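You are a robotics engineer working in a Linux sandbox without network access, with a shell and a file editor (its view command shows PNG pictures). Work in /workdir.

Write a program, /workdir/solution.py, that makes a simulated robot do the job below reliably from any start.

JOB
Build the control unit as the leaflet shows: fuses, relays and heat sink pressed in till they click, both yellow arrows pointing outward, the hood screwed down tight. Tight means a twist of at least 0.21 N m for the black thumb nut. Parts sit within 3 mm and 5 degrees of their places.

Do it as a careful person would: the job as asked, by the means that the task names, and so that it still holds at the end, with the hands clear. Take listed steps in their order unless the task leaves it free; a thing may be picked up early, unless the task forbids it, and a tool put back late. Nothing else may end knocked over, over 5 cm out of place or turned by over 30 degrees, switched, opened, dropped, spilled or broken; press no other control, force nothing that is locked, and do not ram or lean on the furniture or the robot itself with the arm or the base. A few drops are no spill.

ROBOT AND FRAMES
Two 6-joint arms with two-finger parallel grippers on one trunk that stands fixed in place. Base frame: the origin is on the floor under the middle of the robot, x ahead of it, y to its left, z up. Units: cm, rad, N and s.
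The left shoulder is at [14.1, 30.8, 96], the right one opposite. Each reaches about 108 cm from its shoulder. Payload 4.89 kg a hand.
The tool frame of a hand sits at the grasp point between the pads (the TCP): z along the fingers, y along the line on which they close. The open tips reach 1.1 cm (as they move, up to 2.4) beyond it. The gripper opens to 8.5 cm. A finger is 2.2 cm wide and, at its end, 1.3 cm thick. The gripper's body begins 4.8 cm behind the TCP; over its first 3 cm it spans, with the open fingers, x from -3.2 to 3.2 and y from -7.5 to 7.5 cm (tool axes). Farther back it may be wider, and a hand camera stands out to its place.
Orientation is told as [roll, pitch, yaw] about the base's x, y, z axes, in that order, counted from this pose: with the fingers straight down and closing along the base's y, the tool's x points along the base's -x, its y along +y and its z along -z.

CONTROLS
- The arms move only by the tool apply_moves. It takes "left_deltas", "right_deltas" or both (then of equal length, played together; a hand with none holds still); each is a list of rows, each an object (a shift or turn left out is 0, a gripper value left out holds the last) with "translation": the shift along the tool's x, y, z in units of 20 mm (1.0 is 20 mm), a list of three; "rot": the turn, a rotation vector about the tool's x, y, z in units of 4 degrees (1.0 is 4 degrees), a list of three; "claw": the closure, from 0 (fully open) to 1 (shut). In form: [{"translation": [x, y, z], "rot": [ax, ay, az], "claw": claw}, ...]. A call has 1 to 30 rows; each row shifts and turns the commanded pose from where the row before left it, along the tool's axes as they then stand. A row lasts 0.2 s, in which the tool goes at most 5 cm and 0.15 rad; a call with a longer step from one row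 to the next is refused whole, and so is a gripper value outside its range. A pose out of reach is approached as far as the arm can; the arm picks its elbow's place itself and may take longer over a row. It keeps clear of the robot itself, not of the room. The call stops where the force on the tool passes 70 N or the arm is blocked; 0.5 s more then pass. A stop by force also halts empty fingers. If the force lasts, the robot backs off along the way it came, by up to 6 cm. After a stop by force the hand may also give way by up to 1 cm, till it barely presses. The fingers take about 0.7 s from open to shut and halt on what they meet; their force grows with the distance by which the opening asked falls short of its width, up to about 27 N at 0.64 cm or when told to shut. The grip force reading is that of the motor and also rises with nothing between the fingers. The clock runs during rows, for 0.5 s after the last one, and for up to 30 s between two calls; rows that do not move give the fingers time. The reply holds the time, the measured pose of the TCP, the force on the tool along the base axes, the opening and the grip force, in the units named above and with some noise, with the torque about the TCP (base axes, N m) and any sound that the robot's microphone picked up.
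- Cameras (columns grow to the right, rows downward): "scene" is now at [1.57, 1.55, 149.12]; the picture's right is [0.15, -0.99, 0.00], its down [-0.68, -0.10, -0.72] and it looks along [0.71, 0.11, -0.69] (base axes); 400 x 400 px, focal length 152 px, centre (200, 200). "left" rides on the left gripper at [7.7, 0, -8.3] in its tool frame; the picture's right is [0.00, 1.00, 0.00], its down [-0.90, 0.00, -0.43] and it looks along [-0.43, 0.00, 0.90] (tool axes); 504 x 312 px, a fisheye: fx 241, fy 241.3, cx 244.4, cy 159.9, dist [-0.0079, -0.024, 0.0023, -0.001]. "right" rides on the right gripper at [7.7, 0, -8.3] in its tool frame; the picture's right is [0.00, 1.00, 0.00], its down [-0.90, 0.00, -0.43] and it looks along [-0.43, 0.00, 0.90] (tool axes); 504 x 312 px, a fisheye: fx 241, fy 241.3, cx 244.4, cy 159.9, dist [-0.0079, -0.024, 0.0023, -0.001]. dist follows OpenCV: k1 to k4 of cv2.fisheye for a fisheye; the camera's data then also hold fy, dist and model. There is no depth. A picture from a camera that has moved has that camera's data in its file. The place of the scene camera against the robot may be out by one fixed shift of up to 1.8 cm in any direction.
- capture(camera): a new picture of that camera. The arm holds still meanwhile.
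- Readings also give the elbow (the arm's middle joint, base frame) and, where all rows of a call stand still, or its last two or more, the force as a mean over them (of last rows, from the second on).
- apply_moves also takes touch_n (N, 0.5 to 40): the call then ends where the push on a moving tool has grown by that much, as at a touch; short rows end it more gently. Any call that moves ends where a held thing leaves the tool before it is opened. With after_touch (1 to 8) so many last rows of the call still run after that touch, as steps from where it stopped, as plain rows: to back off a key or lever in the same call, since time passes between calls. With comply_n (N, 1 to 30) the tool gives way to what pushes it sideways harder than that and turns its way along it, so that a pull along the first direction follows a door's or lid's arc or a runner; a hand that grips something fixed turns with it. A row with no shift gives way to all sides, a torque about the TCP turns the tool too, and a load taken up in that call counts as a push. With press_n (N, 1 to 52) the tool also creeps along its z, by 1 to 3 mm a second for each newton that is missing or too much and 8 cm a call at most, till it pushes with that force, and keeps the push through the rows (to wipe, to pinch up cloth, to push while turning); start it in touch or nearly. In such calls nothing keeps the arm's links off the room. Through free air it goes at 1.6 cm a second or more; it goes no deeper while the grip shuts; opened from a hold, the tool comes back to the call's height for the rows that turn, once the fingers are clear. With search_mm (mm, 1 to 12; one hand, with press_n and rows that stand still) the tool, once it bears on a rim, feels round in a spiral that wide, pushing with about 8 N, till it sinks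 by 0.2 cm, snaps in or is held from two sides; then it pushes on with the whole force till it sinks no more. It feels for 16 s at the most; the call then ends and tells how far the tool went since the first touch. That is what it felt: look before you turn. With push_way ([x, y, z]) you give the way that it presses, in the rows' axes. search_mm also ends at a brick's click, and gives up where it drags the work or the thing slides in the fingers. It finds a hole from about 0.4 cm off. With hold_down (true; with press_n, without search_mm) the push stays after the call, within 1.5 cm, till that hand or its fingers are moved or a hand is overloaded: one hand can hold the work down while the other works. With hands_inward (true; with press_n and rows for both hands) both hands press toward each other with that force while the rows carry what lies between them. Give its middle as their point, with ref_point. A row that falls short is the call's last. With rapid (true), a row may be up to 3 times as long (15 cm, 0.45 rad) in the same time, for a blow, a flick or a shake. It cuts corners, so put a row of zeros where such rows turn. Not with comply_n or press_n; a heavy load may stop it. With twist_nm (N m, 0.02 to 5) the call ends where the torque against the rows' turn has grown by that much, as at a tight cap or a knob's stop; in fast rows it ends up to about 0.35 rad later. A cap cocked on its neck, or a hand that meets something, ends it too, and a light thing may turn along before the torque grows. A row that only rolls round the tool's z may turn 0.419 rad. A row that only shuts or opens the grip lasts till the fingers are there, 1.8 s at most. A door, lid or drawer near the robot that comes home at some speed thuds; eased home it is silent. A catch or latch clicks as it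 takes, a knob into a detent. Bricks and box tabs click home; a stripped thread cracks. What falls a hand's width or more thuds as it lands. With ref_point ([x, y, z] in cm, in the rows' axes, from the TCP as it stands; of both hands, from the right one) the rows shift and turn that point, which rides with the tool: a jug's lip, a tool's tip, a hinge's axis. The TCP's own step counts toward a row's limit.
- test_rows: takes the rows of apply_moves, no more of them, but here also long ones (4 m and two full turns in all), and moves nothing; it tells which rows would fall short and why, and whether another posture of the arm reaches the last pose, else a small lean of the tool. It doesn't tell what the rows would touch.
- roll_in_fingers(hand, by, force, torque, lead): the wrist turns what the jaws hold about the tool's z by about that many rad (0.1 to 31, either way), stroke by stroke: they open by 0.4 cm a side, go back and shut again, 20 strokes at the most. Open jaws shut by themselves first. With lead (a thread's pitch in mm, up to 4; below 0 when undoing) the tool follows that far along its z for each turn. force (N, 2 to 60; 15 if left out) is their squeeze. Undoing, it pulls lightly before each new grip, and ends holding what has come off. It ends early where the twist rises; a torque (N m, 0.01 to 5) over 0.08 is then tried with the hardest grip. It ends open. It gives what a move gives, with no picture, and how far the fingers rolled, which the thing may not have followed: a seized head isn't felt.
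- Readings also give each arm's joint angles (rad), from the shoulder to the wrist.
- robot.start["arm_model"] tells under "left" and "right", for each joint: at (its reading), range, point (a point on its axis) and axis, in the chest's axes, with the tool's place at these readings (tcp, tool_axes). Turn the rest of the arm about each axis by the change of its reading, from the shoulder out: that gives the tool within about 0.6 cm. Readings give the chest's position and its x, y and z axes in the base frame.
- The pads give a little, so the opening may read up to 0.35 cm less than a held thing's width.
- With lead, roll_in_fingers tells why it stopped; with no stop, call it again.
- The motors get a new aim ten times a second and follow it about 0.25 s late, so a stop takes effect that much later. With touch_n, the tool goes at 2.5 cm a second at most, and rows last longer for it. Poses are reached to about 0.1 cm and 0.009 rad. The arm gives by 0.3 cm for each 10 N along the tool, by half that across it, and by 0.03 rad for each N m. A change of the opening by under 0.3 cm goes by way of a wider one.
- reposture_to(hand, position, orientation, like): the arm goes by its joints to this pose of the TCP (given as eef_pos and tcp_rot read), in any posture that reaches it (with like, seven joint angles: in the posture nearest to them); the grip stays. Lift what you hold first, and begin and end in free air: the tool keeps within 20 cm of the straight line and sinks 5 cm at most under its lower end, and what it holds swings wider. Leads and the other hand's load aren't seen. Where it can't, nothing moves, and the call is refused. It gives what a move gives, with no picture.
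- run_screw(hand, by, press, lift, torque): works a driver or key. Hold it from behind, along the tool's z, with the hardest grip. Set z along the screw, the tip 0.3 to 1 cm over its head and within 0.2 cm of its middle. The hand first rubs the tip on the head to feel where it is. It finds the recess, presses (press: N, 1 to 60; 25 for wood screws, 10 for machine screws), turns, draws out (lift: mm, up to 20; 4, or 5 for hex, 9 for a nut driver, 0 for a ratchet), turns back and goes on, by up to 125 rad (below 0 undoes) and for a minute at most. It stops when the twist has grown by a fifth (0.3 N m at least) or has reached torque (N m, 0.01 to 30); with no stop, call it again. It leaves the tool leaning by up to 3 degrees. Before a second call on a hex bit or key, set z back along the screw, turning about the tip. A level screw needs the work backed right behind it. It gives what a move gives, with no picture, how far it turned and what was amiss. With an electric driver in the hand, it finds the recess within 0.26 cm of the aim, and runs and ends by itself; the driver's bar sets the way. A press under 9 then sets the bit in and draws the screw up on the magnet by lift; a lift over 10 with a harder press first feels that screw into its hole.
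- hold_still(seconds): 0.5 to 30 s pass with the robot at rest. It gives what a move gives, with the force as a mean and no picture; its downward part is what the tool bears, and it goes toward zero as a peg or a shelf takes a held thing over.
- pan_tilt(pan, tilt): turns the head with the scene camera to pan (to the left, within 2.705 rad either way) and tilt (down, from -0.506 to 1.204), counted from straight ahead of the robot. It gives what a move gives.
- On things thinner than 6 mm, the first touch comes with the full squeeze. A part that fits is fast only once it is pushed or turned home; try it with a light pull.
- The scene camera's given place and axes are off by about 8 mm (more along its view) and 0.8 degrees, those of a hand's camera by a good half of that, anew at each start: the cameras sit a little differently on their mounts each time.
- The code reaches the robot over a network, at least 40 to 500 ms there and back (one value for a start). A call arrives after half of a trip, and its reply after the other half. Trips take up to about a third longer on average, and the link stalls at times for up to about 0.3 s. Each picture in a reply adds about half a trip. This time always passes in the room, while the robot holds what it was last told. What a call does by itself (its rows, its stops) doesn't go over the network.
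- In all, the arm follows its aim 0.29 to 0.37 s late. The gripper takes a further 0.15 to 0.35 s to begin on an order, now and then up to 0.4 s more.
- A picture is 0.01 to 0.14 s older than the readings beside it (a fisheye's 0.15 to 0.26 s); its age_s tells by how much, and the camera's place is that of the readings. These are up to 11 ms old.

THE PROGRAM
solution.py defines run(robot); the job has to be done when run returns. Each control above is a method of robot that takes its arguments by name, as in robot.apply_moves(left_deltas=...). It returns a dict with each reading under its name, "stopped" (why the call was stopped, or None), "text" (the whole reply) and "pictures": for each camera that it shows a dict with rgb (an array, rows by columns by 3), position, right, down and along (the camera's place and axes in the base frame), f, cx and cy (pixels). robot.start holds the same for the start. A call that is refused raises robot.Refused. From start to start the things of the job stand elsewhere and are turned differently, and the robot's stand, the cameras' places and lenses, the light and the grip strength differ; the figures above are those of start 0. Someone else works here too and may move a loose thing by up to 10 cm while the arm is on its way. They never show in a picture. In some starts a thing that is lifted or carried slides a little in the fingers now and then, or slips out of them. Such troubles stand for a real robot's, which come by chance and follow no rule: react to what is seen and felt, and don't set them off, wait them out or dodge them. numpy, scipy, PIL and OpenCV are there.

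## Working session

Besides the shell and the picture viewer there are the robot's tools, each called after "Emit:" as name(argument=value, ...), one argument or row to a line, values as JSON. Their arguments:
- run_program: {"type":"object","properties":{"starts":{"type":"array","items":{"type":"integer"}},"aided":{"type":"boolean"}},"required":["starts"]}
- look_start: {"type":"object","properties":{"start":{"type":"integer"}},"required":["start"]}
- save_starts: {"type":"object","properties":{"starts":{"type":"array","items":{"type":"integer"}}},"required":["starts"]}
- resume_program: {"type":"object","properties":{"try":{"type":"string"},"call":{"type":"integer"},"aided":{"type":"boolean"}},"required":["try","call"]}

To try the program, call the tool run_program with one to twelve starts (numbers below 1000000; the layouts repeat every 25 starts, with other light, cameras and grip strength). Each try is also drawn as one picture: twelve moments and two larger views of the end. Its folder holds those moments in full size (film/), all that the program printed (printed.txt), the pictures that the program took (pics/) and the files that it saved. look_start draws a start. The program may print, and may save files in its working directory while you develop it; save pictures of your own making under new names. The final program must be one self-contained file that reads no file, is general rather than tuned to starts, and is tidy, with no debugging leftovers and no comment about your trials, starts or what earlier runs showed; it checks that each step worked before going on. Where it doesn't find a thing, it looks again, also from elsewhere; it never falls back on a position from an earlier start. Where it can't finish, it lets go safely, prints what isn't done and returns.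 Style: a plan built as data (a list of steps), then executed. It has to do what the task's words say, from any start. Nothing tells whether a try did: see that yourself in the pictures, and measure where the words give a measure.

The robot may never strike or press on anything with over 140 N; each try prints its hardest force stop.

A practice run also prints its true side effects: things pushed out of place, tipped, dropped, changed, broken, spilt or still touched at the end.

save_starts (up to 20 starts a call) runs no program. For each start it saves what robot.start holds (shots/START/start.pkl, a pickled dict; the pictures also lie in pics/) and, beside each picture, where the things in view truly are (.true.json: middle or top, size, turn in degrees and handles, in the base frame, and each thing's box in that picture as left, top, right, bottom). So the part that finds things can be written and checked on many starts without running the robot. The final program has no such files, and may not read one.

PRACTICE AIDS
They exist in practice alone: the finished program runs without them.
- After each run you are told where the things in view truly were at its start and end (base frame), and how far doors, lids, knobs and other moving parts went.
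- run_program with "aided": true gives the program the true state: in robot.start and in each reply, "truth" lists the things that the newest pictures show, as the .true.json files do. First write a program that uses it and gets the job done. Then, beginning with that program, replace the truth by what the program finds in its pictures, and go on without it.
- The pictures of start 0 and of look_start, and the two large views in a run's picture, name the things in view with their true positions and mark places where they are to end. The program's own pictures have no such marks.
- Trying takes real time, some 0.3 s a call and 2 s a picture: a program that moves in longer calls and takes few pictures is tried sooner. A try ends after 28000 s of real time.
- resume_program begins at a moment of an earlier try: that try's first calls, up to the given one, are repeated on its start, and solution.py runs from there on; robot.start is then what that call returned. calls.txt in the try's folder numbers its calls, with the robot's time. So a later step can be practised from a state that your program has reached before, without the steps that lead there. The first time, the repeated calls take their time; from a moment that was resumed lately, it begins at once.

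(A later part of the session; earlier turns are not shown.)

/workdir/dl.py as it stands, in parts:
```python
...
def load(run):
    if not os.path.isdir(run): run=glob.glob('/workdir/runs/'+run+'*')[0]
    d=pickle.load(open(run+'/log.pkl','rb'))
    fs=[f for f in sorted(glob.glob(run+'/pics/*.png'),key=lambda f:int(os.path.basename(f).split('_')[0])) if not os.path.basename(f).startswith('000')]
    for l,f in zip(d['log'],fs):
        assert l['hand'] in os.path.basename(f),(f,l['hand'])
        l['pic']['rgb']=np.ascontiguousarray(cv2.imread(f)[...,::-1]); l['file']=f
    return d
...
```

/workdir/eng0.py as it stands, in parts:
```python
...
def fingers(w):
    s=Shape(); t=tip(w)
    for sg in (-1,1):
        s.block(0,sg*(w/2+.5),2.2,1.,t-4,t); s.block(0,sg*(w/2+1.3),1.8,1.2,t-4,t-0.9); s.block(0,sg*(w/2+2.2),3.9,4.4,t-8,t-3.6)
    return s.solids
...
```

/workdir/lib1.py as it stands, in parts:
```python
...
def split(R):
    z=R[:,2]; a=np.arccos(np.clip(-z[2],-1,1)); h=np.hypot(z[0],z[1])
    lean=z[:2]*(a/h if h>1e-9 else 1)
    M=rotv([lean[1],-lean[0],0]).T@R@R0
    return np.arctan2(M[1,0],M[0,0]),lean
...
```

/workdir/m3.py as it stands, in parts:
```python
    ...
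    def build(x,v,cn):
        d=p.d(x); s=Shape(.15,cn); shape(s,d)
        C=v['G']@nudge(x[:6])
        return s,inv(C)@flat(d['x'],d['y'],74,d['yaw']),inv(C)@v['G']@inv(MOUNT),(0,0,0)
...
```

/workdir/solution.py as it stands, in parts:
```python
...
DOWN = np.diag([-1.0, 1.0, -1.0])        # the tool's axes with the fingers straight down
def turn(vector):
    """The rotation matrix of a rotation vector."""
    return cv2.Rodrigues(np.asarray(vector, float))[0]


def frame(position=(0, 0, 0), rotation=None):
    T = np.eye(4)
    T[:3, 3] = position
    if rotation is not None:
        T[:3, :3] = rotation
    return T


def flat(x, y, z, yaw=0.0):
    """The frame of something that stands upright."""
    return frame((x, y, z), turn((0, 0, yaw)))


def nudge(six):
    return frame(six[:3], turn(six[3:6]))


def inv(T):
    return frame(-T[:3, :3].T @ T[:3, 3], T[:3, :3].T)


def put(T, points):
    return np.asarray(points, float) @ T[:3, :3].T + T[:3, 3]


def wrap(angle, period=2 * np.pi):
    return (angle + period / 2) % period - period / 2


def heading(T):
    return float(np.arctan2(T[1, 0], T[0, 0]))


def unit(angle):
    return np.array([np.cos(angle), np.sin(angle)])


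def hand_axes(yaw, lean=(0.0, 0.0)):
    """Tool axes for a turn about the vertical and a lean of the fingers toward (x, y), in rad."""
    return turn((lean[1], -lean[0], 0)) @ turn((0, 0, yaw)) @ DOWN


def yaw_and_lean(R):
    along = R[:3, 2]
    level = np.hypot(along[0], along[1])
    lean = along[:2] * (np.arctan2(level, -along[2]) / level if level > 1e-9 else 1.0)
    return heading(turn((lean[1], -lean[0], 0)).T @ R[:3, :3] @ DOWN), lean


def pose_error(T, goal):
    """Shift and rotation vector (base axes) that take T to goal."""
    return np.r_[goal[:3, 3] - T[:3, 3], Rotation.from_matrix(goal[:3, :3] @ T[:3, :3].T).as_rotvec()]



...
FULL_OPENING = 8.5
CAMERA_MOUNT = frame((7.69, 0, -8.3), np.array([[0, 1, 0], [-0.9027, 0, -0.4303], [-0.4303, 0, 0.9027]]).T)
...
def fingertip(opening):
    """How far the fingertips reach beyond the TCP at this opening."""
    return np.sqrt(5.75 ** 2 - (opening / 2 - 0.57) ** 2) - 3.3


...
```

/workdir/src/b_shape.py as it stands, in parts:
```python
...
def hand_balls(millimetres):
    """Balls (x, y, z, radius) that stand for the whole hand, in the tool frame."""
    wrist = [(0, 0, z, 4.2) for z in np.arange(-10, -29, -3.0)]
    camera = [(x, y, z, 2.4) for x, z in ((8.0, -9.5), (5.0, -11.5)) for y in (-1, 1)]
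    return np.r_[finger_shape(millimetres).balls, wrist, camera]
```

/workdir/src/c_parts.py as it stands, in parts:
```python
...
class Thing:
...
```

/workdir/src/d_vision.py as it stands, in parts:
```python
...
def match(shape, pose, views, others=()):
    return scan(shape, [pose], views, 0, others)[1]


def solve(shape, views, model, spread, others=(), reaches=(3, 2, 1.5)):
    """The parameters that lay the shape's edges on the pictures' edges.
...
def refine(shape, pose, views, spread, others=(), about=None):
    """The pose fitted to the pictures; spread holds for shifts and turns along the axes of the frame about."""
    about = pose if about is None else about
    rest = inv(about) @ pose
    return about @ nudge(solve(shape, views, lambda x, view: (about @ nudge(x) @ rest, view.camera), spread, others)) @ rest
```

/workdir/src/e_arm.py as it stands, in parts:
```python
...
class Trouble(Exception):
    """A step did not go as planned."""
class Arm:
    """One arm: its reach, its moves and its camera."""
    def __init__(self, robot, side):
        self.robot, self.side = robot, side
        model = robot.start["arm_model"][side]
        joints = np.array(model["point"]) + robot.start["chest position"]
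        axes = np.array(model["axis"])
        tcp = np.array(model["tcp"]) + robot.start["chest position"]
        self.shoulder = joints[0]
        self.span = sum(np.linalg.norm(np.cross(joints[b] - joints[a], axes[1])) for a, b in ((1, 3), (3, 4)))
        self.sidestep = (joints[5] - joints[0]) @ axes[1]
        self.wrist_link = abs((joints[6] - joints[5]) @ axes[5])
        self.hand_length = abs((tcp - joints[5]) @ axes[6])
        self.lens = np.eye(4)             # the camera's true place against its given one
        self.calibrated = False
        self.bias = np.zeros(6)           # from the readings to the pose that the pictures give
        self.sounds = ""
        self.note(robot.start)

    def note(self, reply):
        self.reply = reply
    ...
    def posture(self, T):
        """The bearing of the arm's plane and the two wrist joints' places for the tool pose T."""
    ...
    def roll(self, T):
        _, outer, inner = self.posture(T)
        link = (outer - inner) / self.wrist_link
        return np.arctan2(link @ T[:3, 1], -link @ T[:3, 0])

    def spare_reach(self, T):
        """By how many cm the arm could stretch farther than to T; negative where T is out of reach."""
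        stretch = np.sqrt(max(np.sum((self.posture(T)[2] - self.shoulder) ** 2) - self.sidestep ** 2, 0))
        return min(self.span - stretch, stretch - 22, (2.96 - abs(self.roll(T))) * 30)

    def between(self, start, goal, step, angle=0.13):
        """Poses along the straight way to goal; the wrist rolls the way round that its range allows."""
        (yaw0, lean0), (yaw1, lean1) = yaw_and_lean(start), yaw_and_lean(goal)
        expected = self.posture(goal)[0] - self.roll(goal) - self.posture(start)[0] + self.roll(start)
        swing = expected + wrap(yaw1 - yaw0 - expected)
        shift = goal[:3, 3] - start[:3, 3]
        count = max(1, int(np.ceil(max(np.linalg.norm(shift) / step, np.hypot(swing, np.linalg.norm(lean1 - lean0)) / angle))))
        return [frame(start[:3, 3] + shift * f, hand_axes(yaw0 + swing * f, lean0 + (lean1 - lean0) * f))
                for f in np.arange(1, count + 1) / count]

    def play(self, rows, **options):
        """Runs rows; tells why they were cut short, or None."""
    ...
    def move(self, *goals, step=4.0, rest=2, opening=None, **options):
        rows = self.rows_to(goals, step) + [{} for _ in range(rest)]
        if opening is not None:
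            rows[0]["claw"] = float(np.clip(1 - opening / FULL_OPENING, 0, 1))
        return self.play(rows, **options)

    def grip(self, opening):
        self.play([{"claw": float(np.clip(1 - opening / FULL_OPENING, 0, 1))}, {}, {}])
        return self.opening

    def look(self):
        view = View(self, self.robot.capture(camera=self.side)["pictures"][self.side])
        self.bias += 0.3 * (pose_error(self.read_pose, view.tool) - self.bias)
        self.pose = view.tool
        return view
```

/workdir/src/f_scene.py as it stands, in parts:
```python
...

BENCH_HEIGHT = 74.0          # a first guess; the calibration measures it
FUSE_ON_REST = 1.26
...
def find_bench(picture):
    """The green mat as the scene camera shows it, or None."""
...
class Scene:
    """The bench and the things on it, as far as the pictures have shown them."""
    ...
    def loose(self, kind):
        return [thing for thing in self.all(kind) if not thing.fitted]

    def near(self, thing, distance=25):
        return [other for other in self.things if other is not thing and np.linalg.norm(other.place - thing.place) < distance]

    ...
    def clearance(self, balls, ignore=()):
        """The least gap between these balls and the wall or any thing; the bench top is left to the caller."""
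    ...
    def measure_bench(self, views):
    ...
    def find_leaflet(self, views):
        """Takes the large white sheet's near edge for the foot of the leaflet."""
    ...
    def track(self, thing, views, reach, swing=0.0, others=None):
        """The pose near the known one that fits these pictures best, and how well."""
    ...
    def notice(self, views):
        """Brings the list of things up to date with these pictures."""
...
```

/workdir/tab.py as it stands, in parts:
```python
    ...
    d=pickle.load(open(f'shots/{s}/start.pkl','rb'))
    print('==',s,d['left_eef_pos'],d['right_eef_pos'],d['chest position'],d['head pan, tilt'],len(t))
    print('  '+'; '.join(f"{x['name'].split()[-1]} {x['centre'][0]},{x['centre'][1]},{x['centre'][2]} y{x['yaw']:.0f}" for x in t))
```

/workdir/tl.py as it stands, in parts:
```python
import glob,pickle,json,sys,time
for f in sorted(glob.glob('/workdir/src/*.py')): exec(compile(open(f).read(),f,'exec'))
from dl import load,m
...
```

```bash
cd /workdir && python - <<'E'
import re
p='src/e_arm.py'; s=open(p).read()
s=s.replace('''        self.sounds = ""
        self.note(robot.start)
''','''        self.sounds = ""
        self.load, self.hold = None, None  # the thing in the fingers, and its pose in the tool frame
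        self.note(robot.start)
''')
s=s.replace('''    def between(self, start, goal, step, angle=0.13):''','''    def drawn_in(self, T, least=0.0):
        """T, moved toward the shoulder by at least this much and till it is within reach."""
        inward = np.r_[-unit(self.posture(T)[0]), 0]
        for pull in least + np.arange(60):
            if self.stretch(frame(inward * pull) @ T) < self.span - 0.7:
                break
        return frame(inward * pull) @ T

    def balls(self, T, opening, load=None, hold=None):
        """Balls that stand for the hand, the wrist and what is held, with the tool at T."""
        bearing, outer, inner = self.posture(T)
        housing = inner - np.r_[unit(bearing + np.pi / 2), 0] * self.sidestep
        wrist = [outer + (inner - outer) * f for f in (0, 0.5, 1, 1.25)] + [inner + (housing - inner) * f for f in (0.4, 0.8, 1.25)]
        parts = [(T, hand_balls(round(opening * 10)))] + ([(T @ hold, load.shape.balls)] if load else [])
        return np.vstack([np.c_[put(pose, balls[:, :3]), balls[:, 3]] for pose, balls in parts] + [np.c_[wrist, [5.0] * len(wrist)]])

    def between(self, start, goal, step, angle=0.13):''')
s=s.replace('''    def spare_reach(self, T):
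        """By how many cm the arm could stretch farther than to T; negative where T is out of reach."""
        stretch = np.sqrt(max(np.sum((self.posture(T)[2] - self.shoulder) ** 2) - self.sidestep ** 2, 0))
''','''    def stretch(self, T):
        return np.sqrt(max(np.sum((self.posture(T)[2] - self.shoulder) ** 2) - self.sidestep ** 2, 0))

    def spare_reach(self, T):
        """By how many cm the arm could stretch farther than to T; negative where T is out of reach."""
        stretch = self.stretch(T)
''')
s=s.replace('''    def look(self):''','''    def press(self, force, rows=6, **options):
        """Pushes straight down with this force."""
        return self.play([{} for _ in range(rows)], press_n=force, push_way=(-self.pose[2, :3]).tolist(), **options)

    def look(self):''')
open(p,'w').write(s)
E
cat > src/g_builder.py <<'E'


# ---------------------------------------------------------------- the plan

# A kind of part, the thing that takes it, its pose there, and how it is made fast.
Step = collections.namedtuple("Step", "kind host seat finish")

PLAN = [
    *[Step("spacer", "chassis", flat(*place, PLATE_TOP), "set") for place in STUDS],
    Step("board", "chassis", flat(0, 0, PLATE_TOP + SPACER_HEIGHT), "set"),
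    *[Step("fuse", "board", flat(*place, 0.75), "click") for place in FUSE_CLIPS],
    Step("sink", "board", flat(*SINK_SOCKET, BOARD_TOP), "click"),
    *[Step("relay", "board", flat(*place, BOARD_TOP), "click") for place in RELAY_SOCKETS],
    Step("inlet", "chassis", flat(*INLET_POCKET, PLATE_TOP), "set"),
    Step("fan", "chassis", flat(*FAN_POCKET, PLATE_TOP, np.pi), "set"),
    Step("hood", "chassis", flat(0, 0, PLATE_TOP), "set"),
    *[Step("nut", "chassis", flat(*place, PLATE_TOP + HOOD_TOP), "screw") for place in PILLARS],
]

# Where the fingertips go, the hand's turn and the width between the pads (all in the part's frame),
# and how far above its seat the part is clear of what guides it in.
Handling = collections.namedtuple("Handling", "tips yaw width entry")

HANDLING = {
    "spacer": Handling((0, 0, 0.35), 0, 1.18, 2.17),
    "board": Handling((-0.6, 0, 1.1), 0, 2.8, 0.97),
    "fuse": Handling((0, 0, -0.25), 0, 1.0, 0.8),
    "sink": Handling((0, 0, 1.15), np.pi / 2, 3.0, 0.46),
    "relay": Handling((0, 0, 1.0), 0, 2.1, 0.57),
    "inlet": Handling((0, 0, 1.5), np.pi / 2, 2.0, 0.93),
    "fan": Handling((0, 0, 3.2), np.pi / 2, 1.5, 1.09),
    "hood": Handling((0, 0, 7.5), 0, 1.14, 1.65),
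    "nut": Handling((0, 0, 0.8), 0, 2.76, 1.41),
}

HIGH = 112.0        # the TCP's height for moves before the bench is known
MARGIN = 1.5        # kept from all things while travelling


def raised(T, height):
    return frame((0, 0, height)) @ T


def symmetries(thing):
    return np.arange(0, 2 * np.pi - 0.01, thing.period or np.pi / 12)


class Builder:
    """Carries out the steps of the plan."""

    def __init__(self, robot):
        self.robot = robot
        self.arms = [Arm(robot, side) for side in ("left", "right")]
        self.scene = self.fitter = self.busy = None

    # ------------------------------------------------------------ getting about

    def gap(self, arm, T):
        balls = arm.balls(T, arm.opening, arm.load, arm.hold)
        return min(self.scene.clearance(balls), (balls[:, 2] - balls[:, 3]).min() - self.scene.level)

    def passable(self, arm, start, goal, margin):
        return all(arm.spare_reach(T) > 0.1 and self.gap(arm, T) > margin for T in arm.between(start, goal, 1.5, 0.15)[::-1])

    def route(self, arm, goal):
        """The lowest clear way to goal, or None."""
        start = arm.pose
        tight = [min(MARGIN, self.gap(arm, T)) - 0.15 for T in (start, goal)]
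        if self.passable(arm, start, goal, MARGIN):
            return [goal]
        for pull in (0, 8, 18, 30):
            for height in max(start[2, 3], goal[2, 3]) + np.array([0, 1.5, 3, 5, 8, 11, 15, 20, 26]):
                up, over = (arm.drawn_in(raised(T, height - T[2, 3])) for T in (start, goal))
                way = [up] + [arm.drawn_in(T, pull) for T in (up, over) if pull] + [over, goal]
                margins = [tight[0]] + [min(*tight) if pull and i != 1 else MARGIN for i in range(len(way) - 2)] + [tight[1]]
                if all(self.passable(arm, *leg) for leg in zip([start] + way, way, margins)):
                    return way
        return None

    def travel(self, arm, goal):
        if self.busy not in (None, arm):
            self.park(self.busy)
        self.busy = arm
        way = self.route(arm, goal)
        if way is None:
            raise Trouble("no clear way for the %s hand" % arm.side)
        self.expect_free(arm.move(*way, step=3.0, rest=3))

    @staticmethod
    def expect_free(stop):
        if stop:
            raise Trouble(stop)

    def park(self, arm):
        side = np.sign(arm.shoulder[1])
        self.busy = arm
        self.travel(arm, frame((42, 36 * side, 108), hand_axes(0)))
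        self.busy = None

    def viewpoint(self, arm, target, distance, yaw, lean=(0, 0)):
        """The tool pose whose camera looks at target from this far."""
        camera = frame(rotation=hand_axes(yaw, lean)) @ CAMERA_MOUNT
        return frame(target - camera[:3, 2] * distance - camera[:3, 3], hand_axes(yaw, lean))

    def usable(self, arm, T):
        return arm.spare_reach(T) > 0.7 and self.gap(arm, T) > MARGIN + 0.3

    # ------------------------------------------------------------ finding things

    def face_bench(self):
        picture, (pan, tilt) = self.robot.start["pictures"]["scene"], self.robot.start["head pan, tilt"]
        for swing in (0.4, -0.4, 0.9, -0.9, None):
            bench = find_bench(picture)
            if bench is not None:
                return Scene(*bench)
            if swing is not None:
                self.robot.pan_tilt(pan=pan + swing, tilt=tilt)
                picture = self.robot.capture(camera="scene")["pictures"]["scene"]
        raise Trouble("the bench is not in sight")

    def overview(self, stations, height, inward, swing=0.0):
        """Pictures from above at these places along the bench."""
        scene, views = self.scene, []
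        for along in stations:
            place = put(scene.bench, (along, inward - scene.size[1] / 2, height - scene.level))
            T = frame(place, hand_axes(heading(scene.bench) + np.pi / 2 + swing))
            arm = min(self.arms, key=lambda arm: arm.stretch(T) - 8 * (arm is self.busy))
            if self.usable(arm, arm.drawn_in(T)):
                self.travel(arm, arm.drawn_in(T))
                views.append(arm.look())
        return views

    def survey(self):
        self.scene = self.face_bench()
        for arm in self.arms:
            self.expect_free(arm.move(raised(arm.pose, HIGH - arm.pose[2, 3]), rest=0))
        self.park(self.arms[1])
        tag("survey")  #D
        views = self.overview((-36, -12, 12, 36), HIGH, 15)
        self.scene.measure_bench(views)
        self.scene.find_leaflet(views)
        self.scene.notice(views)
        audit(self, "survey")  #D
        chassis = self.find("chassis")[0]
        self.scene.wall = chassis.pose @ flat(0, 52, 0)
        self.fitter = min(self.arms, key=lambda arm: arm.stretch(frame(chassis.place, DOWN)))
        self.calibrate(self.fitter)
        chassis.fitted = True

    def find(self, kind):
        """The loose things of this kind; where none is known, the bench is searched again."""
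        for height, inward, swing in ((100, 22, 0.0), (98, 10, 0.5), (98, 28, -0.5), (HIGH, 22, 0.0)):
            if self.scene.loose(kind):
                break
            tag("search")  #D
            for along in (-42, -21, 0, 21, 42):
                self.scene.notice(self.overview([along], height, inward, swing))
            audit(self, "search")  #D
        if not self.scene.loose(kind):
            raise Trouble("no %s is in sight" % kind)
        return self.scene.loose(kind)

    def calibrate(self, arm):
        """Finds how the camera sits on its mount, from pictures of the chassis taken all round it."""
        scene, chassis, views = self.scene, self.scene.all("chassis")[0], []
        tag("calibrate")  #D
        outward = arm.posture(frame(chassis.place, DOWN))[0]
        for swing, lean, distance in ((0, (0, 0), 42), (0, (0.1, 0.5), 25), (0, (0.1, -0.5), 25), (-1.5, (0, 0), 25),
                                      (0, (0.4, 0), 28), (1.5, (0, 0), 25), (2.6, (0, 0), 25)):
            options = [arm.drawn_in(self.viewpoint(arm, chassis.place, distance + more, outward + swing, turn((0, 0, outward))[:2, :2] @ lean))
                       for more in (0, 4, 8)]
            for T in [T for T in options if self.usable(arm, T)][:1]:
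                self.travel(arm, T)
                views.append(arm.look())
        others = scene.near(chassis, 30) + [chassis][:0]
        start, lens = chassis.pose, arm.lens

        def model(x, view):
            return start @ flat(*x[6:]), view.given @ lens @ nudge(x[:6])

        known = any(other.calibrated for other in self.arms)
        spread = [0.6] * 3 + [0.01] * 3 + ([0.3, 0.3, 0, 0.01] if known else [1.5, 1.5, 0.5, 0.05])
        x = solve(chassis.shape, views, model, spread, others, (12, 10, 8, 6, 4, 3, 2, 1.5))
        arm.lens, chassis.pose = lens @ nudge(x[:6]), model(x, views[0])[0]
        quality = match(chassis.shape, chassis.pose, views, others)
        log("calibration", arm.side, x, quality, len(views))  #D
        if quality < 0.3:
            arm.lens, chassis.pose = lens, start
            raise Trouble("the pictures of the chassis do not agree")
        arm.calibrated = True
        for thing in scene.things:
            if thing is not chassis:
                thing.pose = raised(thing.pose, chassis.place[2] - scene.level)
        scene.level = chassis.place[2]

    # ------------------------------------------------------------ picking up

    def grasps(self, thing):
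        """Tool poses in the thing's frame, with the fingers upright or nearly."""
        tips, yaw, width, _ = HANDLING[thing.kind]
        turns = (0, np.pi) if thing.period else symmetries(thing)
        leans = (0, 0.2, -0.2) if thing.kind == "fuse" else (0,)
        return [frame(rotation=turn((lean, 0, 0))) @ frame(tips, hand_axes(yaw + angle)) @ frame((0, 0, -fingertip(width)))
                for angle in turns for lean in leans]

    def comfort(self, arm, thing, T, slack):
        """How well the hand fits at T with its fingers round the thing; below zero where it does not."""
        if min(arm.spare_reach(T), arm.spare_reach(raised(T, 4))) < 0.5:
            return -10
        gap = self.scene.clearance(arm.balls(T, HANDLING[thing.kind].width + slack), [thing])
        return gap if gap < 0 else min(gap, 0.8) + 0.03 * (np.pi - abs(arm.roll(T)))

    def seat_of(self, step):
        return self.scene.all(step.host)[0].pose @ step.seat

    def best_turn(self, arm, thing, step, grasp):
        """Of the turns in which the thing fits its seat, the best for the hand: (comfort, turn)."""
        seat = self.seat_of(step)
        return max((self.comfort(arm, thing, seat @ flat(0, 0, 0, angle) @ grasp, 0.4), angle) for angle in symmetries(thing))

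    def best_grasp(self, arm, thing, step):
        options, placing = [], None
        for grasp in self.grasps(thing):
            if placing is None or thing.period:
                placing = self.best_turn(arm, thing, step, grasp)[0]
            picking = self.comfort(arm, thing, thing.pose @ grasp, 1.2)
            if min(picking, placing) > 0:
                options.append((picking + placing - np.linalg.norm(yaw_and_lean(grasp)[1]), len(options), grasp))
        return max(options)[2] if options else None

    def pick(self, arm, thing, choose):
        """Takes the thing with the grasp that choose() gives, looking again on the way."""
        scene, width = self.scene, HANDLING[thing.kind].width
        tag("hover " + thing.kind)  #D
        hover = thing.pose @ choose()
        for lift in range(9, 30, 3):
            if self.usable(arm, arm.drawn_in(raised(hover, lift))):
                break
        self.travel(arm, arm.drawn_in(raised(hover, lift)))
        scene.notice([arm.look()])
        audit(self, "hover")  #D
        if thing not in scene.things or choose() is None:
            raise Trouble("the %s is not where it was" % thing.kind)
        grasp = choose()
        arm.grip(width + 1.6)
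        clear = thing.shape.extent[2] - HANDLING[thing.kind].tips[2] + 0.8
        self.travel(arm, raised(thing.pose @ grasp, clear))
        tag("close " + thing.kind)  #D
        pose, quality = scene.track(thing, [arm.look()], 0.4, 0.05)
        log("close look", quality, pose_error(thing.pose, pose), versus(thing.kind, pose))  #D
        if quality < 0.2:
            raise Trouble("the %s is not where it was" % thing.kind)
        thing.pose = pose
        arm.move(raised(pose @ grasp, clear), rest=0)
        self.expect_free(arm.move(pose @ grasp, step=0.5, touch_n=6))
        arm.grip(0)
        log("gripped", arm.opening, arm.force, pose_error(arm.pose, pose @ grasp))  #D
        if abs(arm.opening + 0.15 - width) > 0.35:
            raise Trouble("the fingers did not close on the %s" % thing.kind)
        slide = put(inv(pose @ grasp), arm.pose[:3, 3]) * (1, 0, 1)
        arm.load, arm.hold = thing, inv(grasp @ frame(slide))
        scene.things.remove(thing)
        self.expect_free(arm.move(raised(arm.pose, 2.0), step=1.0))
        tag("held " + thing.kind)  #D
        self.check_hold(arm, arm.look())

    def check_hold(self, arm, view):
        """Measures how the load sits in the fingers."""
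        thing = arm.load
        if arm.opening < HANDLING[thing.kind].width - 0.5:
            raise Trouble("the %s has slipped out" % thing.kind)
        pose = view.tool @ arm.hold
        before = match(thing.shape, pose, [view])
        pose = refine(thing.shape, pose, [view], (0.1, 0.03, 0.05, 0.01, 0.03, 0.01), about=view.tool)
        log("hold", arm.opening, before, match(thing.shape, pose, [view]), pose_error(arm.hold, inv(view.tool) @ pose), versus(thing.kind, pose))  #D
        arm.hold = inv(view.tool) @ pose
        thing.pose = pose

    # ------------------------------------------------------------ fitting

    def align(self, arm, step, angle, height):
        """Brings the load to this height over its seat, by pictures that show both."""
        host = self.scene.all(step.host)[0]
        for _ in range(4):
            view = arm.look()
            self.check_hold(arm, view)
            others = [thing for thing in self.scene.near(host) if thing.fitted] + [arm.load]
            pose = refine(host.shape, host.pose, [view], (0.1, 0.1, 0, 0, 0, 0.01), others)
            log("host", match(host.shape, pose, [view], others), pose_error(host.pose, pose))  #D
            host.pose = pose
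            goal = raised(self.seat_of(step), height) @ flat(0, 0, 0, angle) @ inv(arm.hold)
            error = pose_error(arm.pose @ arm.hold, goal @ arm.hold)
            log("align", error)  #D
            if np.abs(error[:2]).max() < 0.05 and np.abs(error[3:]).max() < 0.008:
                break
            self.expect_free(arm.move(goal, step=0.5, rest=3))

    def insert(self, arm, step):
        thing, (_, _, width, entry) = arm.load, HANDLING[step.kind]
        angle = self.best_turn(arm, thing, step, inv(arm.hold))[1]

        def above_seat():
            return (arm.pose @ arm.hold)[2, 3] - self.seat_of(step)[2, 3]

        tag("seat " + thing.kind)  #D
        goal = self.seat_of(step) @ flat(0, 0, 0, angle) @ inv(arm.hold)
        for lift in entry + 0.5 + np.arange(12):
            if self.gap(arm, raised(goal, lift)) > 0.2:
                break
        self.travel(arm, raised(goal, lift))
        if lift > entry + 1:
            self.align(arm, step, angle, lift)
            self.expect_free(arm.move(raised(arm.pose, entry + 0.5 - above_seat()), step=0.5, touch_n=6, rest=3))
        self.align(arm, step, angle, entry + 0.5)
        stop = arm.move(raised(arm.pose, -above_seat() - 0.3), step=0.2, touch_n=4)
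        log("lowered", stop, above_seat(), arm.force, brief(arm.reply))  #D
        tag("lowered " + thing.kind); arm.look()  #D
        if step.finish == "screw":
            for _ in range(4):
                arm.note(self.robot.roll_in_fingers(hand=arm.side, by=31, force=15, torque=0.3, lead=1.0))
                log("rolled", above_seat(), arm.force, brief(arm.reply))  #D
                tag("rolled " + thing.kind); arm.look()  #D
                if "twist" in arm.reply["text"] or "tight" in arm.reply["text"]:
                    break
        else:
            if above_seat() > 0.6 * entry and step.finish == "set":
                stop = arm.press(10, search_mm=3)
                log("searched", stop, above_seat(), arm.force, brief(arm.reply))  #D
                tag("searched " + thing.kind); arm.look()  #D
            if step.finish == "click":
                for force in (10, 18, 26, 36):
                    stop = arm.press(force, 10)
                    log("pressed", force, stop, above_seat(), arm.force, brief(arm.reply))  #D
                    tag("pressed " + thing.kind); arm.look()  #D
                    if "click" in arm.reply["text"]:
                        break
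            arm.move(raised(arm.pose, 0.03 * max(arm.force[2], 0)), step=0.3)
            log("eased", above_seat(), arm.force)  #D
        arm.grip(width + 0.4)
        thing.pose, thing.fitted, arm.load = self.seat_of(step), True, None
        self.scene.things.append(thing)
        self.expect_free(arm.move(raised(arm.pose, thing.shape.extent[2] - HANDLING[thing.kind].tips[2] + 1.5), step=1.0))
        self.travel(arm, arm.drawn_in(raised(arm.pose, 5)))
        arm.grip(FULL_OPENING)
        tag("done " + thing.kind)  #D
        view = arm.look()
        pose = refine(thing.shape, thing.pose, [view], (0.1, 0.1, 0.3, 0.05, 0.05, 0.02), self.scene.near(thing))
        log("done", match(thing.shape, pose, [view], self.scene.near(thing)), pose_error(thing.pose, pose), versus(thing.kind, thing.pose))  #D

    def carry_out(self, step):
        arm = self.fitter
        things = sorted(self.find(step.kind), key=lambda thing: np.linalg.norm(thing.place - self.seat_of(step)[:3, 3]))
        for thing in things:
            if self.best_grasp(arm, thing, step) is not None:
                self.pick(arm, thing, lambda: self.best_grasp(arm, thing, step))
                return self.insert(arm, step)
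        raise Trouble("the %s is out of reach" % step.kind)


def run(robot):
    builder = Builder(robot)
    first = restore(builder)  #D
    if first is None: builder.survey()  #D
    for number, step in enumerate(PLAN):
        if number < (first or 0): continue  #D
        checkpoint(builder, number)  #D
        builder.carry_out(step)
    builder.park(builder.fitter)
E
cat > dev.py <<'E'


# ================= development logging (not part of the final program)
import pickle as _pk, time as _time, traceback as _tb, base64 as _b64, zlib as _zl
np.set_printoptions(precision=3, suppress=True, linewidth=220)
LOG = []; SEEN = {}; STATES = {}
RESUME = None
FILL = False
STOP_AT = 99
NAMES = {'board':'control board','spacer':'white spacer','fan':'cooling fan','inlet':'mains inlet','hood':'clear hood','fuse':'cartridge fuse','relay':'plug-in relay','sink':'heat sink','nut':'black thumb nut','rest':'fuse rest','chassis':'steel chassis','leaflet':'leaflet'}
KIND = {v: k for k, v in NAMES.items()}
def truthing(t):
    k = KIND.get(t['name'])
    if not k: return None
    T = flat(*t['centre'][:2], t['centre'][2] if k == 'fuse' else t['foot_top_z'][0], np.radians(t['yaw']) + (np.pi if k == 'fan' else 0))
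    if k == 'leaflet': T = T @ flat(0, -9.65, 0)
    u = Thing(k, T); u.tilt = t.get('tilt', 0); return u
def _fmt(a):
    if isinstance(a, (float, np.floating)): return '%.3f' % a
    return str(a)
def log(*a): print('[%d %.0fs %s]' % (SPY.n, SPY.last.get('clock', 0), SPY.tag), *map(_fmt, a), flush=True)
def tag(t): SPY.tag = t
def brief(reply):
    plain = ('clock', 'eef_pos', 'tcp_rot', 'wrist_force', 'joint', 'elbow', 'chest', 'head pan', 'truth')
    other = 'right_' if SPY.side == 'left' else 'left_'
    return ' | '.join(l for l in reply['text'].split('\n') if not any(p in l.split(':')[0] for p in plain) and not l.startswith(other))
def versus(kind, pose):
    c = [u for u in map(truthing, SPY.truth or []) if u and u.kind == kind]
    if not c: return ''
    u = min(c, key=lambda u: np.linalg.norm(u.place - pose[:3, 3]))
    return 'truth-est %s yaw %.1f tilt %s' % ((u.place - pose[:3, 3]).round(2), np.degrees(wrap(heading(u.pose) - heading(pose), u.period or 1e-9)), u.tilt)
def audit(builder, what):
    scene = builder.scene
    T = [u for u in map(truthing, SEEN.values()) if u]; SEEN.clear()
    out = []; used = set()
    for u in T:
        c = [t for t in scene.things if t.kind == u.kind and np.linalg.norm(t.place[:2] - u.place[:2]) < 2.5]
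        if c:
            t = min(c, key=lambda t: np.linalg.norm(t.place - u.place)); used.add(t); d = np.linalg.norm(t.place[:2] - u.place[:2]); a = np.degrees(wrap(heading(u.pose) - heading(t.pose), u.period or 1e-9))
            if what == 'survey' or d > 0.6 or abs(a) > 6: out.append('%s %.1f/%.0f' % (u.kind, d, a))
        else:
            out.append('**MISSED %s %s' % (u.kind, u.place.round(1)))
            if FILL and what == 'survey': scene.things.append(u)
    if T and what == 'survey': out += ['**EXTRA %s %s' % (t.kind, t.place.round(1)) for t in scene.things if t not in used and t not in T]
    counts = collections.Counter(t.kind for t in scene.things)
    if out or not T: log(what, '; '.join(out), dict(counts) if what != 'hover' or not T else '')
def _state(builder):
    sc = builder.scene
    return dict(scene={k: v for k, v in vars(sc).items() if k != 'things'}, things=[{k: v for k, v in vars(t).items() if k != 'shape'} for t in sc.things],
                arms=[dict(lens=a.lens, calibrated=a.calibrated, bias=a.bias) for a in builder.arms], fitter=builder.arms.index(builder.fitter),
                busy=builder.arms.index(builder.busy) if builder.busy else None)
class Done(BaseException): pass
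def checkpoint(builder, number):
    STATES[number] = dict(_state(builder), number=number, call=SPY.n)
    print('======== step', number, PLAN[number].kind, 'call', SPY.n, 'clock', SPY.last.get('clock'), 'cpu %.0f' % _time.process_time(), flush=True)
    SEEN.clear()
    if number >= STOP_AT: raise Done()
def restore(builder):
    if RESUME is None: return None
    s = _pk.loads(_zl.decompress(_b64.b64decode(RESUME)))
    sc = builder.scene = Scene(s['scene']['bench'], s['scene']['size']); vars(sc).update(s['scene'])
    for d in s['things']:
        t = Thing(d['kind'], d['pose']); vars(t).update(d); sc.things.append(t)
    for a, d in zip(builder.arms, s['arms']):
        vars(a).update(d); a.note(a.reply)
    builder.fitter = builder.arms[s['fitter']]; builder.busy = None if s['busy'] is None else builder.arms[s['busy']]
    SPY.n = s['call']
    return s['number']
class Spy:
    def __init__(s, robot):
        s._r = robot; s.start = robot.start; s.Refused = robot.Refused; s.last = robot.start; s.n = 0; s.pics = 0; s.tag = ''; s.calls = []; s.truth = None; s.side = 'left'
        if RESUME is not None:
            s.start = dict(robot.start); s.extra = _pk.loads(_zl.decompress(_b64.b64decode(RESUME)))['start']
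            for k, v in s.extra.items():
                if k not in s.start: s.start[k] = v
    def __getattr__(s, name):
        f = getattr(s._r, name)
        def call(**kw):
            r = f(**kw); s.n += 1
            if name == 'capture':
                s.pics += 1
                p = r['pictures'][kw['camera']]
                LOG.append(dict(n=s.n, tag=s.tag, hand=kw['camera'], pic={k: v for k, v in p.items() if k != 'rgb'}, truth=r.get('truth'),
                                last={k: v for k, v in s.last.items() if k not in ('pictures', 'arm_model', 'truth')}))
                s.truth = r.get('truth')
                for t in s.truth or []: SEEN[(t['name'], round(t['centre'][0]), round(t['centre'][1]))] = t
            else:
                s.last = r; s.side = kw.get('hand') or ('left' if 'left_deltas' in kw else 'right')
                s.calls.append(dict(n=s.n, tag=s.tag, name=name, kw={k: (len(v) if 'deltas' in k else v) for k, v in kw.items()}, r={k: v for k, v in r.items() if k not in ('pictures', 'truth')}))
                extra = [k for k in r if 'sound' in k or 'heard' in k]
                if extra: log('SOUND', {k: r[k] for k in extra})
            return r
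        return call
_run = run
def run(robot):
    global SPY
    SPY = Spy(robot); t0 = _time.time(); c0 = _time.process_time()
    try:
        _run(SPY)
    except Done:
        pass
    except Exception:
        print(_tb.format_exc())
    finally:
        _pk.dump(dict(log=LOG, calls=SPY.calls, states=STATES, start={k: v for k, v in SPY.start.items() if k not in ('pictures', 'truth')}), open('log.pkl', 'wb'))
        print('real %.0f s, cpu %.0f s, calls %d, pictures %d, clock %s' % (_time.time() - t0, _time.process_time() - c0, SPY.n, SPY.pics, SPY.last.get('clock')))
E
cat > build.py <<'E'
"""python build.py [final] [fill] [stop=N] [resume=RUN:STEP] [extra=file]"""
import sys,glob,pickle,zlib,base64,re
o=dict((a.split('=')+[True])[:2] for a in sys.argv[1:])
s=''.join(open(f).read() for f in sorted(glob.glob('/workdir/src/*.py')))
if o.get('final'):
    s=''.join(l for l in s.splitlines(True) if not l.rstrip().endswith('#D'))
else:
    s=''.join(l for l in s.splitlines(True) if not l.rstrip().endswith('#F'))
    if o.get('extra'): s+='\n'+open(o['extra']).read()
    d=open('/workdir/dev.py').read()
    if o.get('fill'): d=d.replace('FILL = False','FILL = True')
    if o.get('stop'): d=d.replace('STOP_AT = 99','STOP_AT = '+o['stop'])
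    if o.get('resume'):
        run,step=o['resume'].split(':'); run=glob.glob('/workdir/runs/'+run+'*')[0]
        L=pickle.load(open(run+'/log.pkl','rb')); st=dict(L['states'][int(step)])
        last=[c for c in L['calls'] if c['n']<=st['call']]
        st['start']=dict(L['start'],**(last[-1]['r'] if last else {}))
        d=d.replace('RESUME = None','RESUME = %r'%base64.b64encode(zlib.compress(pickle.dumps(st))).decode())
        print('resume',run.split('/')[-1],'call',st['call'])
    s+=d
s=s.replace('  #F\n','\n')
compile(s,'solution.py','exec')
open('/workdir/solution.py','w').write(s); print(len(s.splitlines()),'lines')
E
python build.py fill
```

```text
1351 lines
```

Emit:
run_program(
  starts=[17],
  aided=true,
)

```text
start 17: the program ran to its end; ended at 405 s after 212 calls; force stops 0; side effects: none; picture: runs/010_start17/film.png
truly, at the start (base frame, cm): control board middle [69.6, 45.3, 75.4], turned 100.0 degrees; white spacer middle [79.3, 64.2, 74.6], turned -30.0 degrees; white spacer middle [80.3, 35.3, 74.6], turned 169.0 degrees; white spacer middle [63.1, 29.7, 74.6], turned 107.0 degrees; cooling fan middle [86.3, 16.1, 76.5], turned 72.0 degrees; mains inlet middle [64.4, 16.5, 75.6], turned 58.0 degrees; clear hood middle [78.3, -12.3, 78.7], turned -93.0 degrees; cartridge fuse middle [88.6, 39.2, 75.3], turned -56.0 degrees; plug-in relay middle [85.4, 55.7, 75.2], turned 163.0 degrees; plug-in relay middle [78.7, 57.7, 75.2], turned 109.0 degrees; heat sink middle [92.6, 29.9, 75.2], turned -89.0 degrees; black thumb nut middle [84.8, 10.8, 74.9], turned 23.0 degrees; black thumb nut middle [66.7, -10.7, 74.9], turned -160.0 degrees; steel chassis middle [74.7, 21.0, 77.9], turned -90.0 degrees
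truly, at the end (base frame, cm): control board middle [74.8, 20.9, 77.3], turned -90.0 degrees; cooling fan middle [86.3, 16.1, 76.5], turned 72.0 degrees; mains inlet middle [64.4, 16.5, 75.6], turned 58.0 degrees; clear hood middle [78.3, -12.3, 78.7], turned -93.0 degrees; cartridge fuse middle [74.3, 17.4, 76.9], turned -90.0 degrees; cartridge fuse middle [71.8, 17.3, 77.0], turned -90.0 degrees; plug-in relay middle [85.4, 55.7, 75.2], turned 163.0 degrees; plug-in relay middle [78.7, 57.7, 75.2], turned 109.0 degrees; heat sink middle [92.6, 29.9, 75.2], turned -89.0 degrees; black thumb nut middle [84.8, 10.8, 74.9], turned 23.0 degrees; black thumb nut middle [66.7, -10.7, 74.9], turned -160.0 degrees; steel chassis middle [74.7, 21.0, 77.9], turned -90.0 degrees; fuse rest middle [90.5, 40.5, 74.6], turned -56.0 degrees; leaflet middle [111.5, 9.7, 87.3], turned -89.0 degrees
.004 -0.006]
[193 374s seat fuse] hold 0.950 0.339 0.333 [-0.011  0.001  0.014 -0.     0.006 -0.   ] truth-est [-0.03  0.02  0.09] yaw 0.2 tilt 4
[193 374s seat fuse] host 0.648 [-0.002  0.006  0.     0.     0.    -0.001]
[193 374s seat fuse] align [ 0.038  0.074 -0.013 -0.007 -0.005  0.002]
[195 376s seat fuse] hold 0.950 0.317 0.281 [-0.046 -0.001  0.022  0.     0.025 -0.002] truth-est [0.06 0.08 0.07] yaw 0.1 tilt 3
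[195 376s seat fuse] host 0.645 [-0.017  0.011  0.     0.     0.     0.001]
[195 376s seat fuse] align [ 0.013  0.04  -0.031 -0.024  0.005  0.001]
[197 380s seat fuse] lowered stopped in row 6 (left hand): the force on the tool changed by as much as was asked; the commanded pose now lies on the row's line, as far along as the tool got 0.690 [0.2 0.6 0.8] left_wrist_torque: [0.0, -0.02, 0.01] | left_gripper_width: 0.95 | left_finger_force: 41.1 | stopped in row 6 (left hand): the force on the tool changed by as much as was asked; the commanded pose now lies on the row's line, as far along as the tool got
[199 384s lowered fuse] SOUND {'heard': 'snap'}
[199 384s lowered fuse] pressed 10 None 0.341 [-3.5  0.5 10.4] left_mean force: [-2.56, 0.25, 8.49] | left_wrist_torque: [0.04, 0.07, 0.04] | left_gripper_width: 0.95 | left_finger_force: 40.8 | heard: snap
[201 387s pressed fuse] pressed 18 None 0.319 [-6.1  0.8 17.3] left_mean force: [-5.34, 1.42, 16.94] | left_wrist_torque: [0.01, 0.09, 0.03] | left_gripper_width: 0.95 | left_finger_force: 40.9
[203 390s pressed fuse] pressed 26 None 0.308 [-7.5  1.7 25.9] left_mean force: [-7.94, 1.97, 25.34] | left_wrist_torque: [0.0, 0.19, -0.02] | left_gripper_width: 0.95 | left_finger_force: 41.0
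[205 393s pressed fuse] pressed 36 None 0.285 [-7.2  0.2 37.1] left_mean force: [-9.22, 1.37, 34.96] | left_wrist_torque: [-0.01, 0.19, 0.01] | left_gripper_width: 0.95 | left_finger_force: 41.0
[207 396s pressed fuse] eased 0.314 [-2.  -0.6 12.9]
[212 404s done fuse] done 0.268 [-0.055 -0.032  0.019  0.009  0.     0.007] truth-est [ 0.05 -0.06  0.4 ] yaw 0.0 tilt 5
======== step 7 sink call 212 clock 404.1 cpu 43
Traceback (most recent call last):
  File "solution.py", line 1344, in run
    _run(SPY)
    ~~~~^^^^^
  File "solution.py", line 1244, in run
    builder.carry_out(step)
    ~~~~~~~~~~~~~~~~~^^^^^^
  File "solution.py", line 1234, in carry_out
    raise Trouble("the %s is out of reach" % step.kind)
<run_path>.Trouble: the sink is out of reach

real 358 s, cpu 42 s, calls 212, pictures 74, clock 404.1
```

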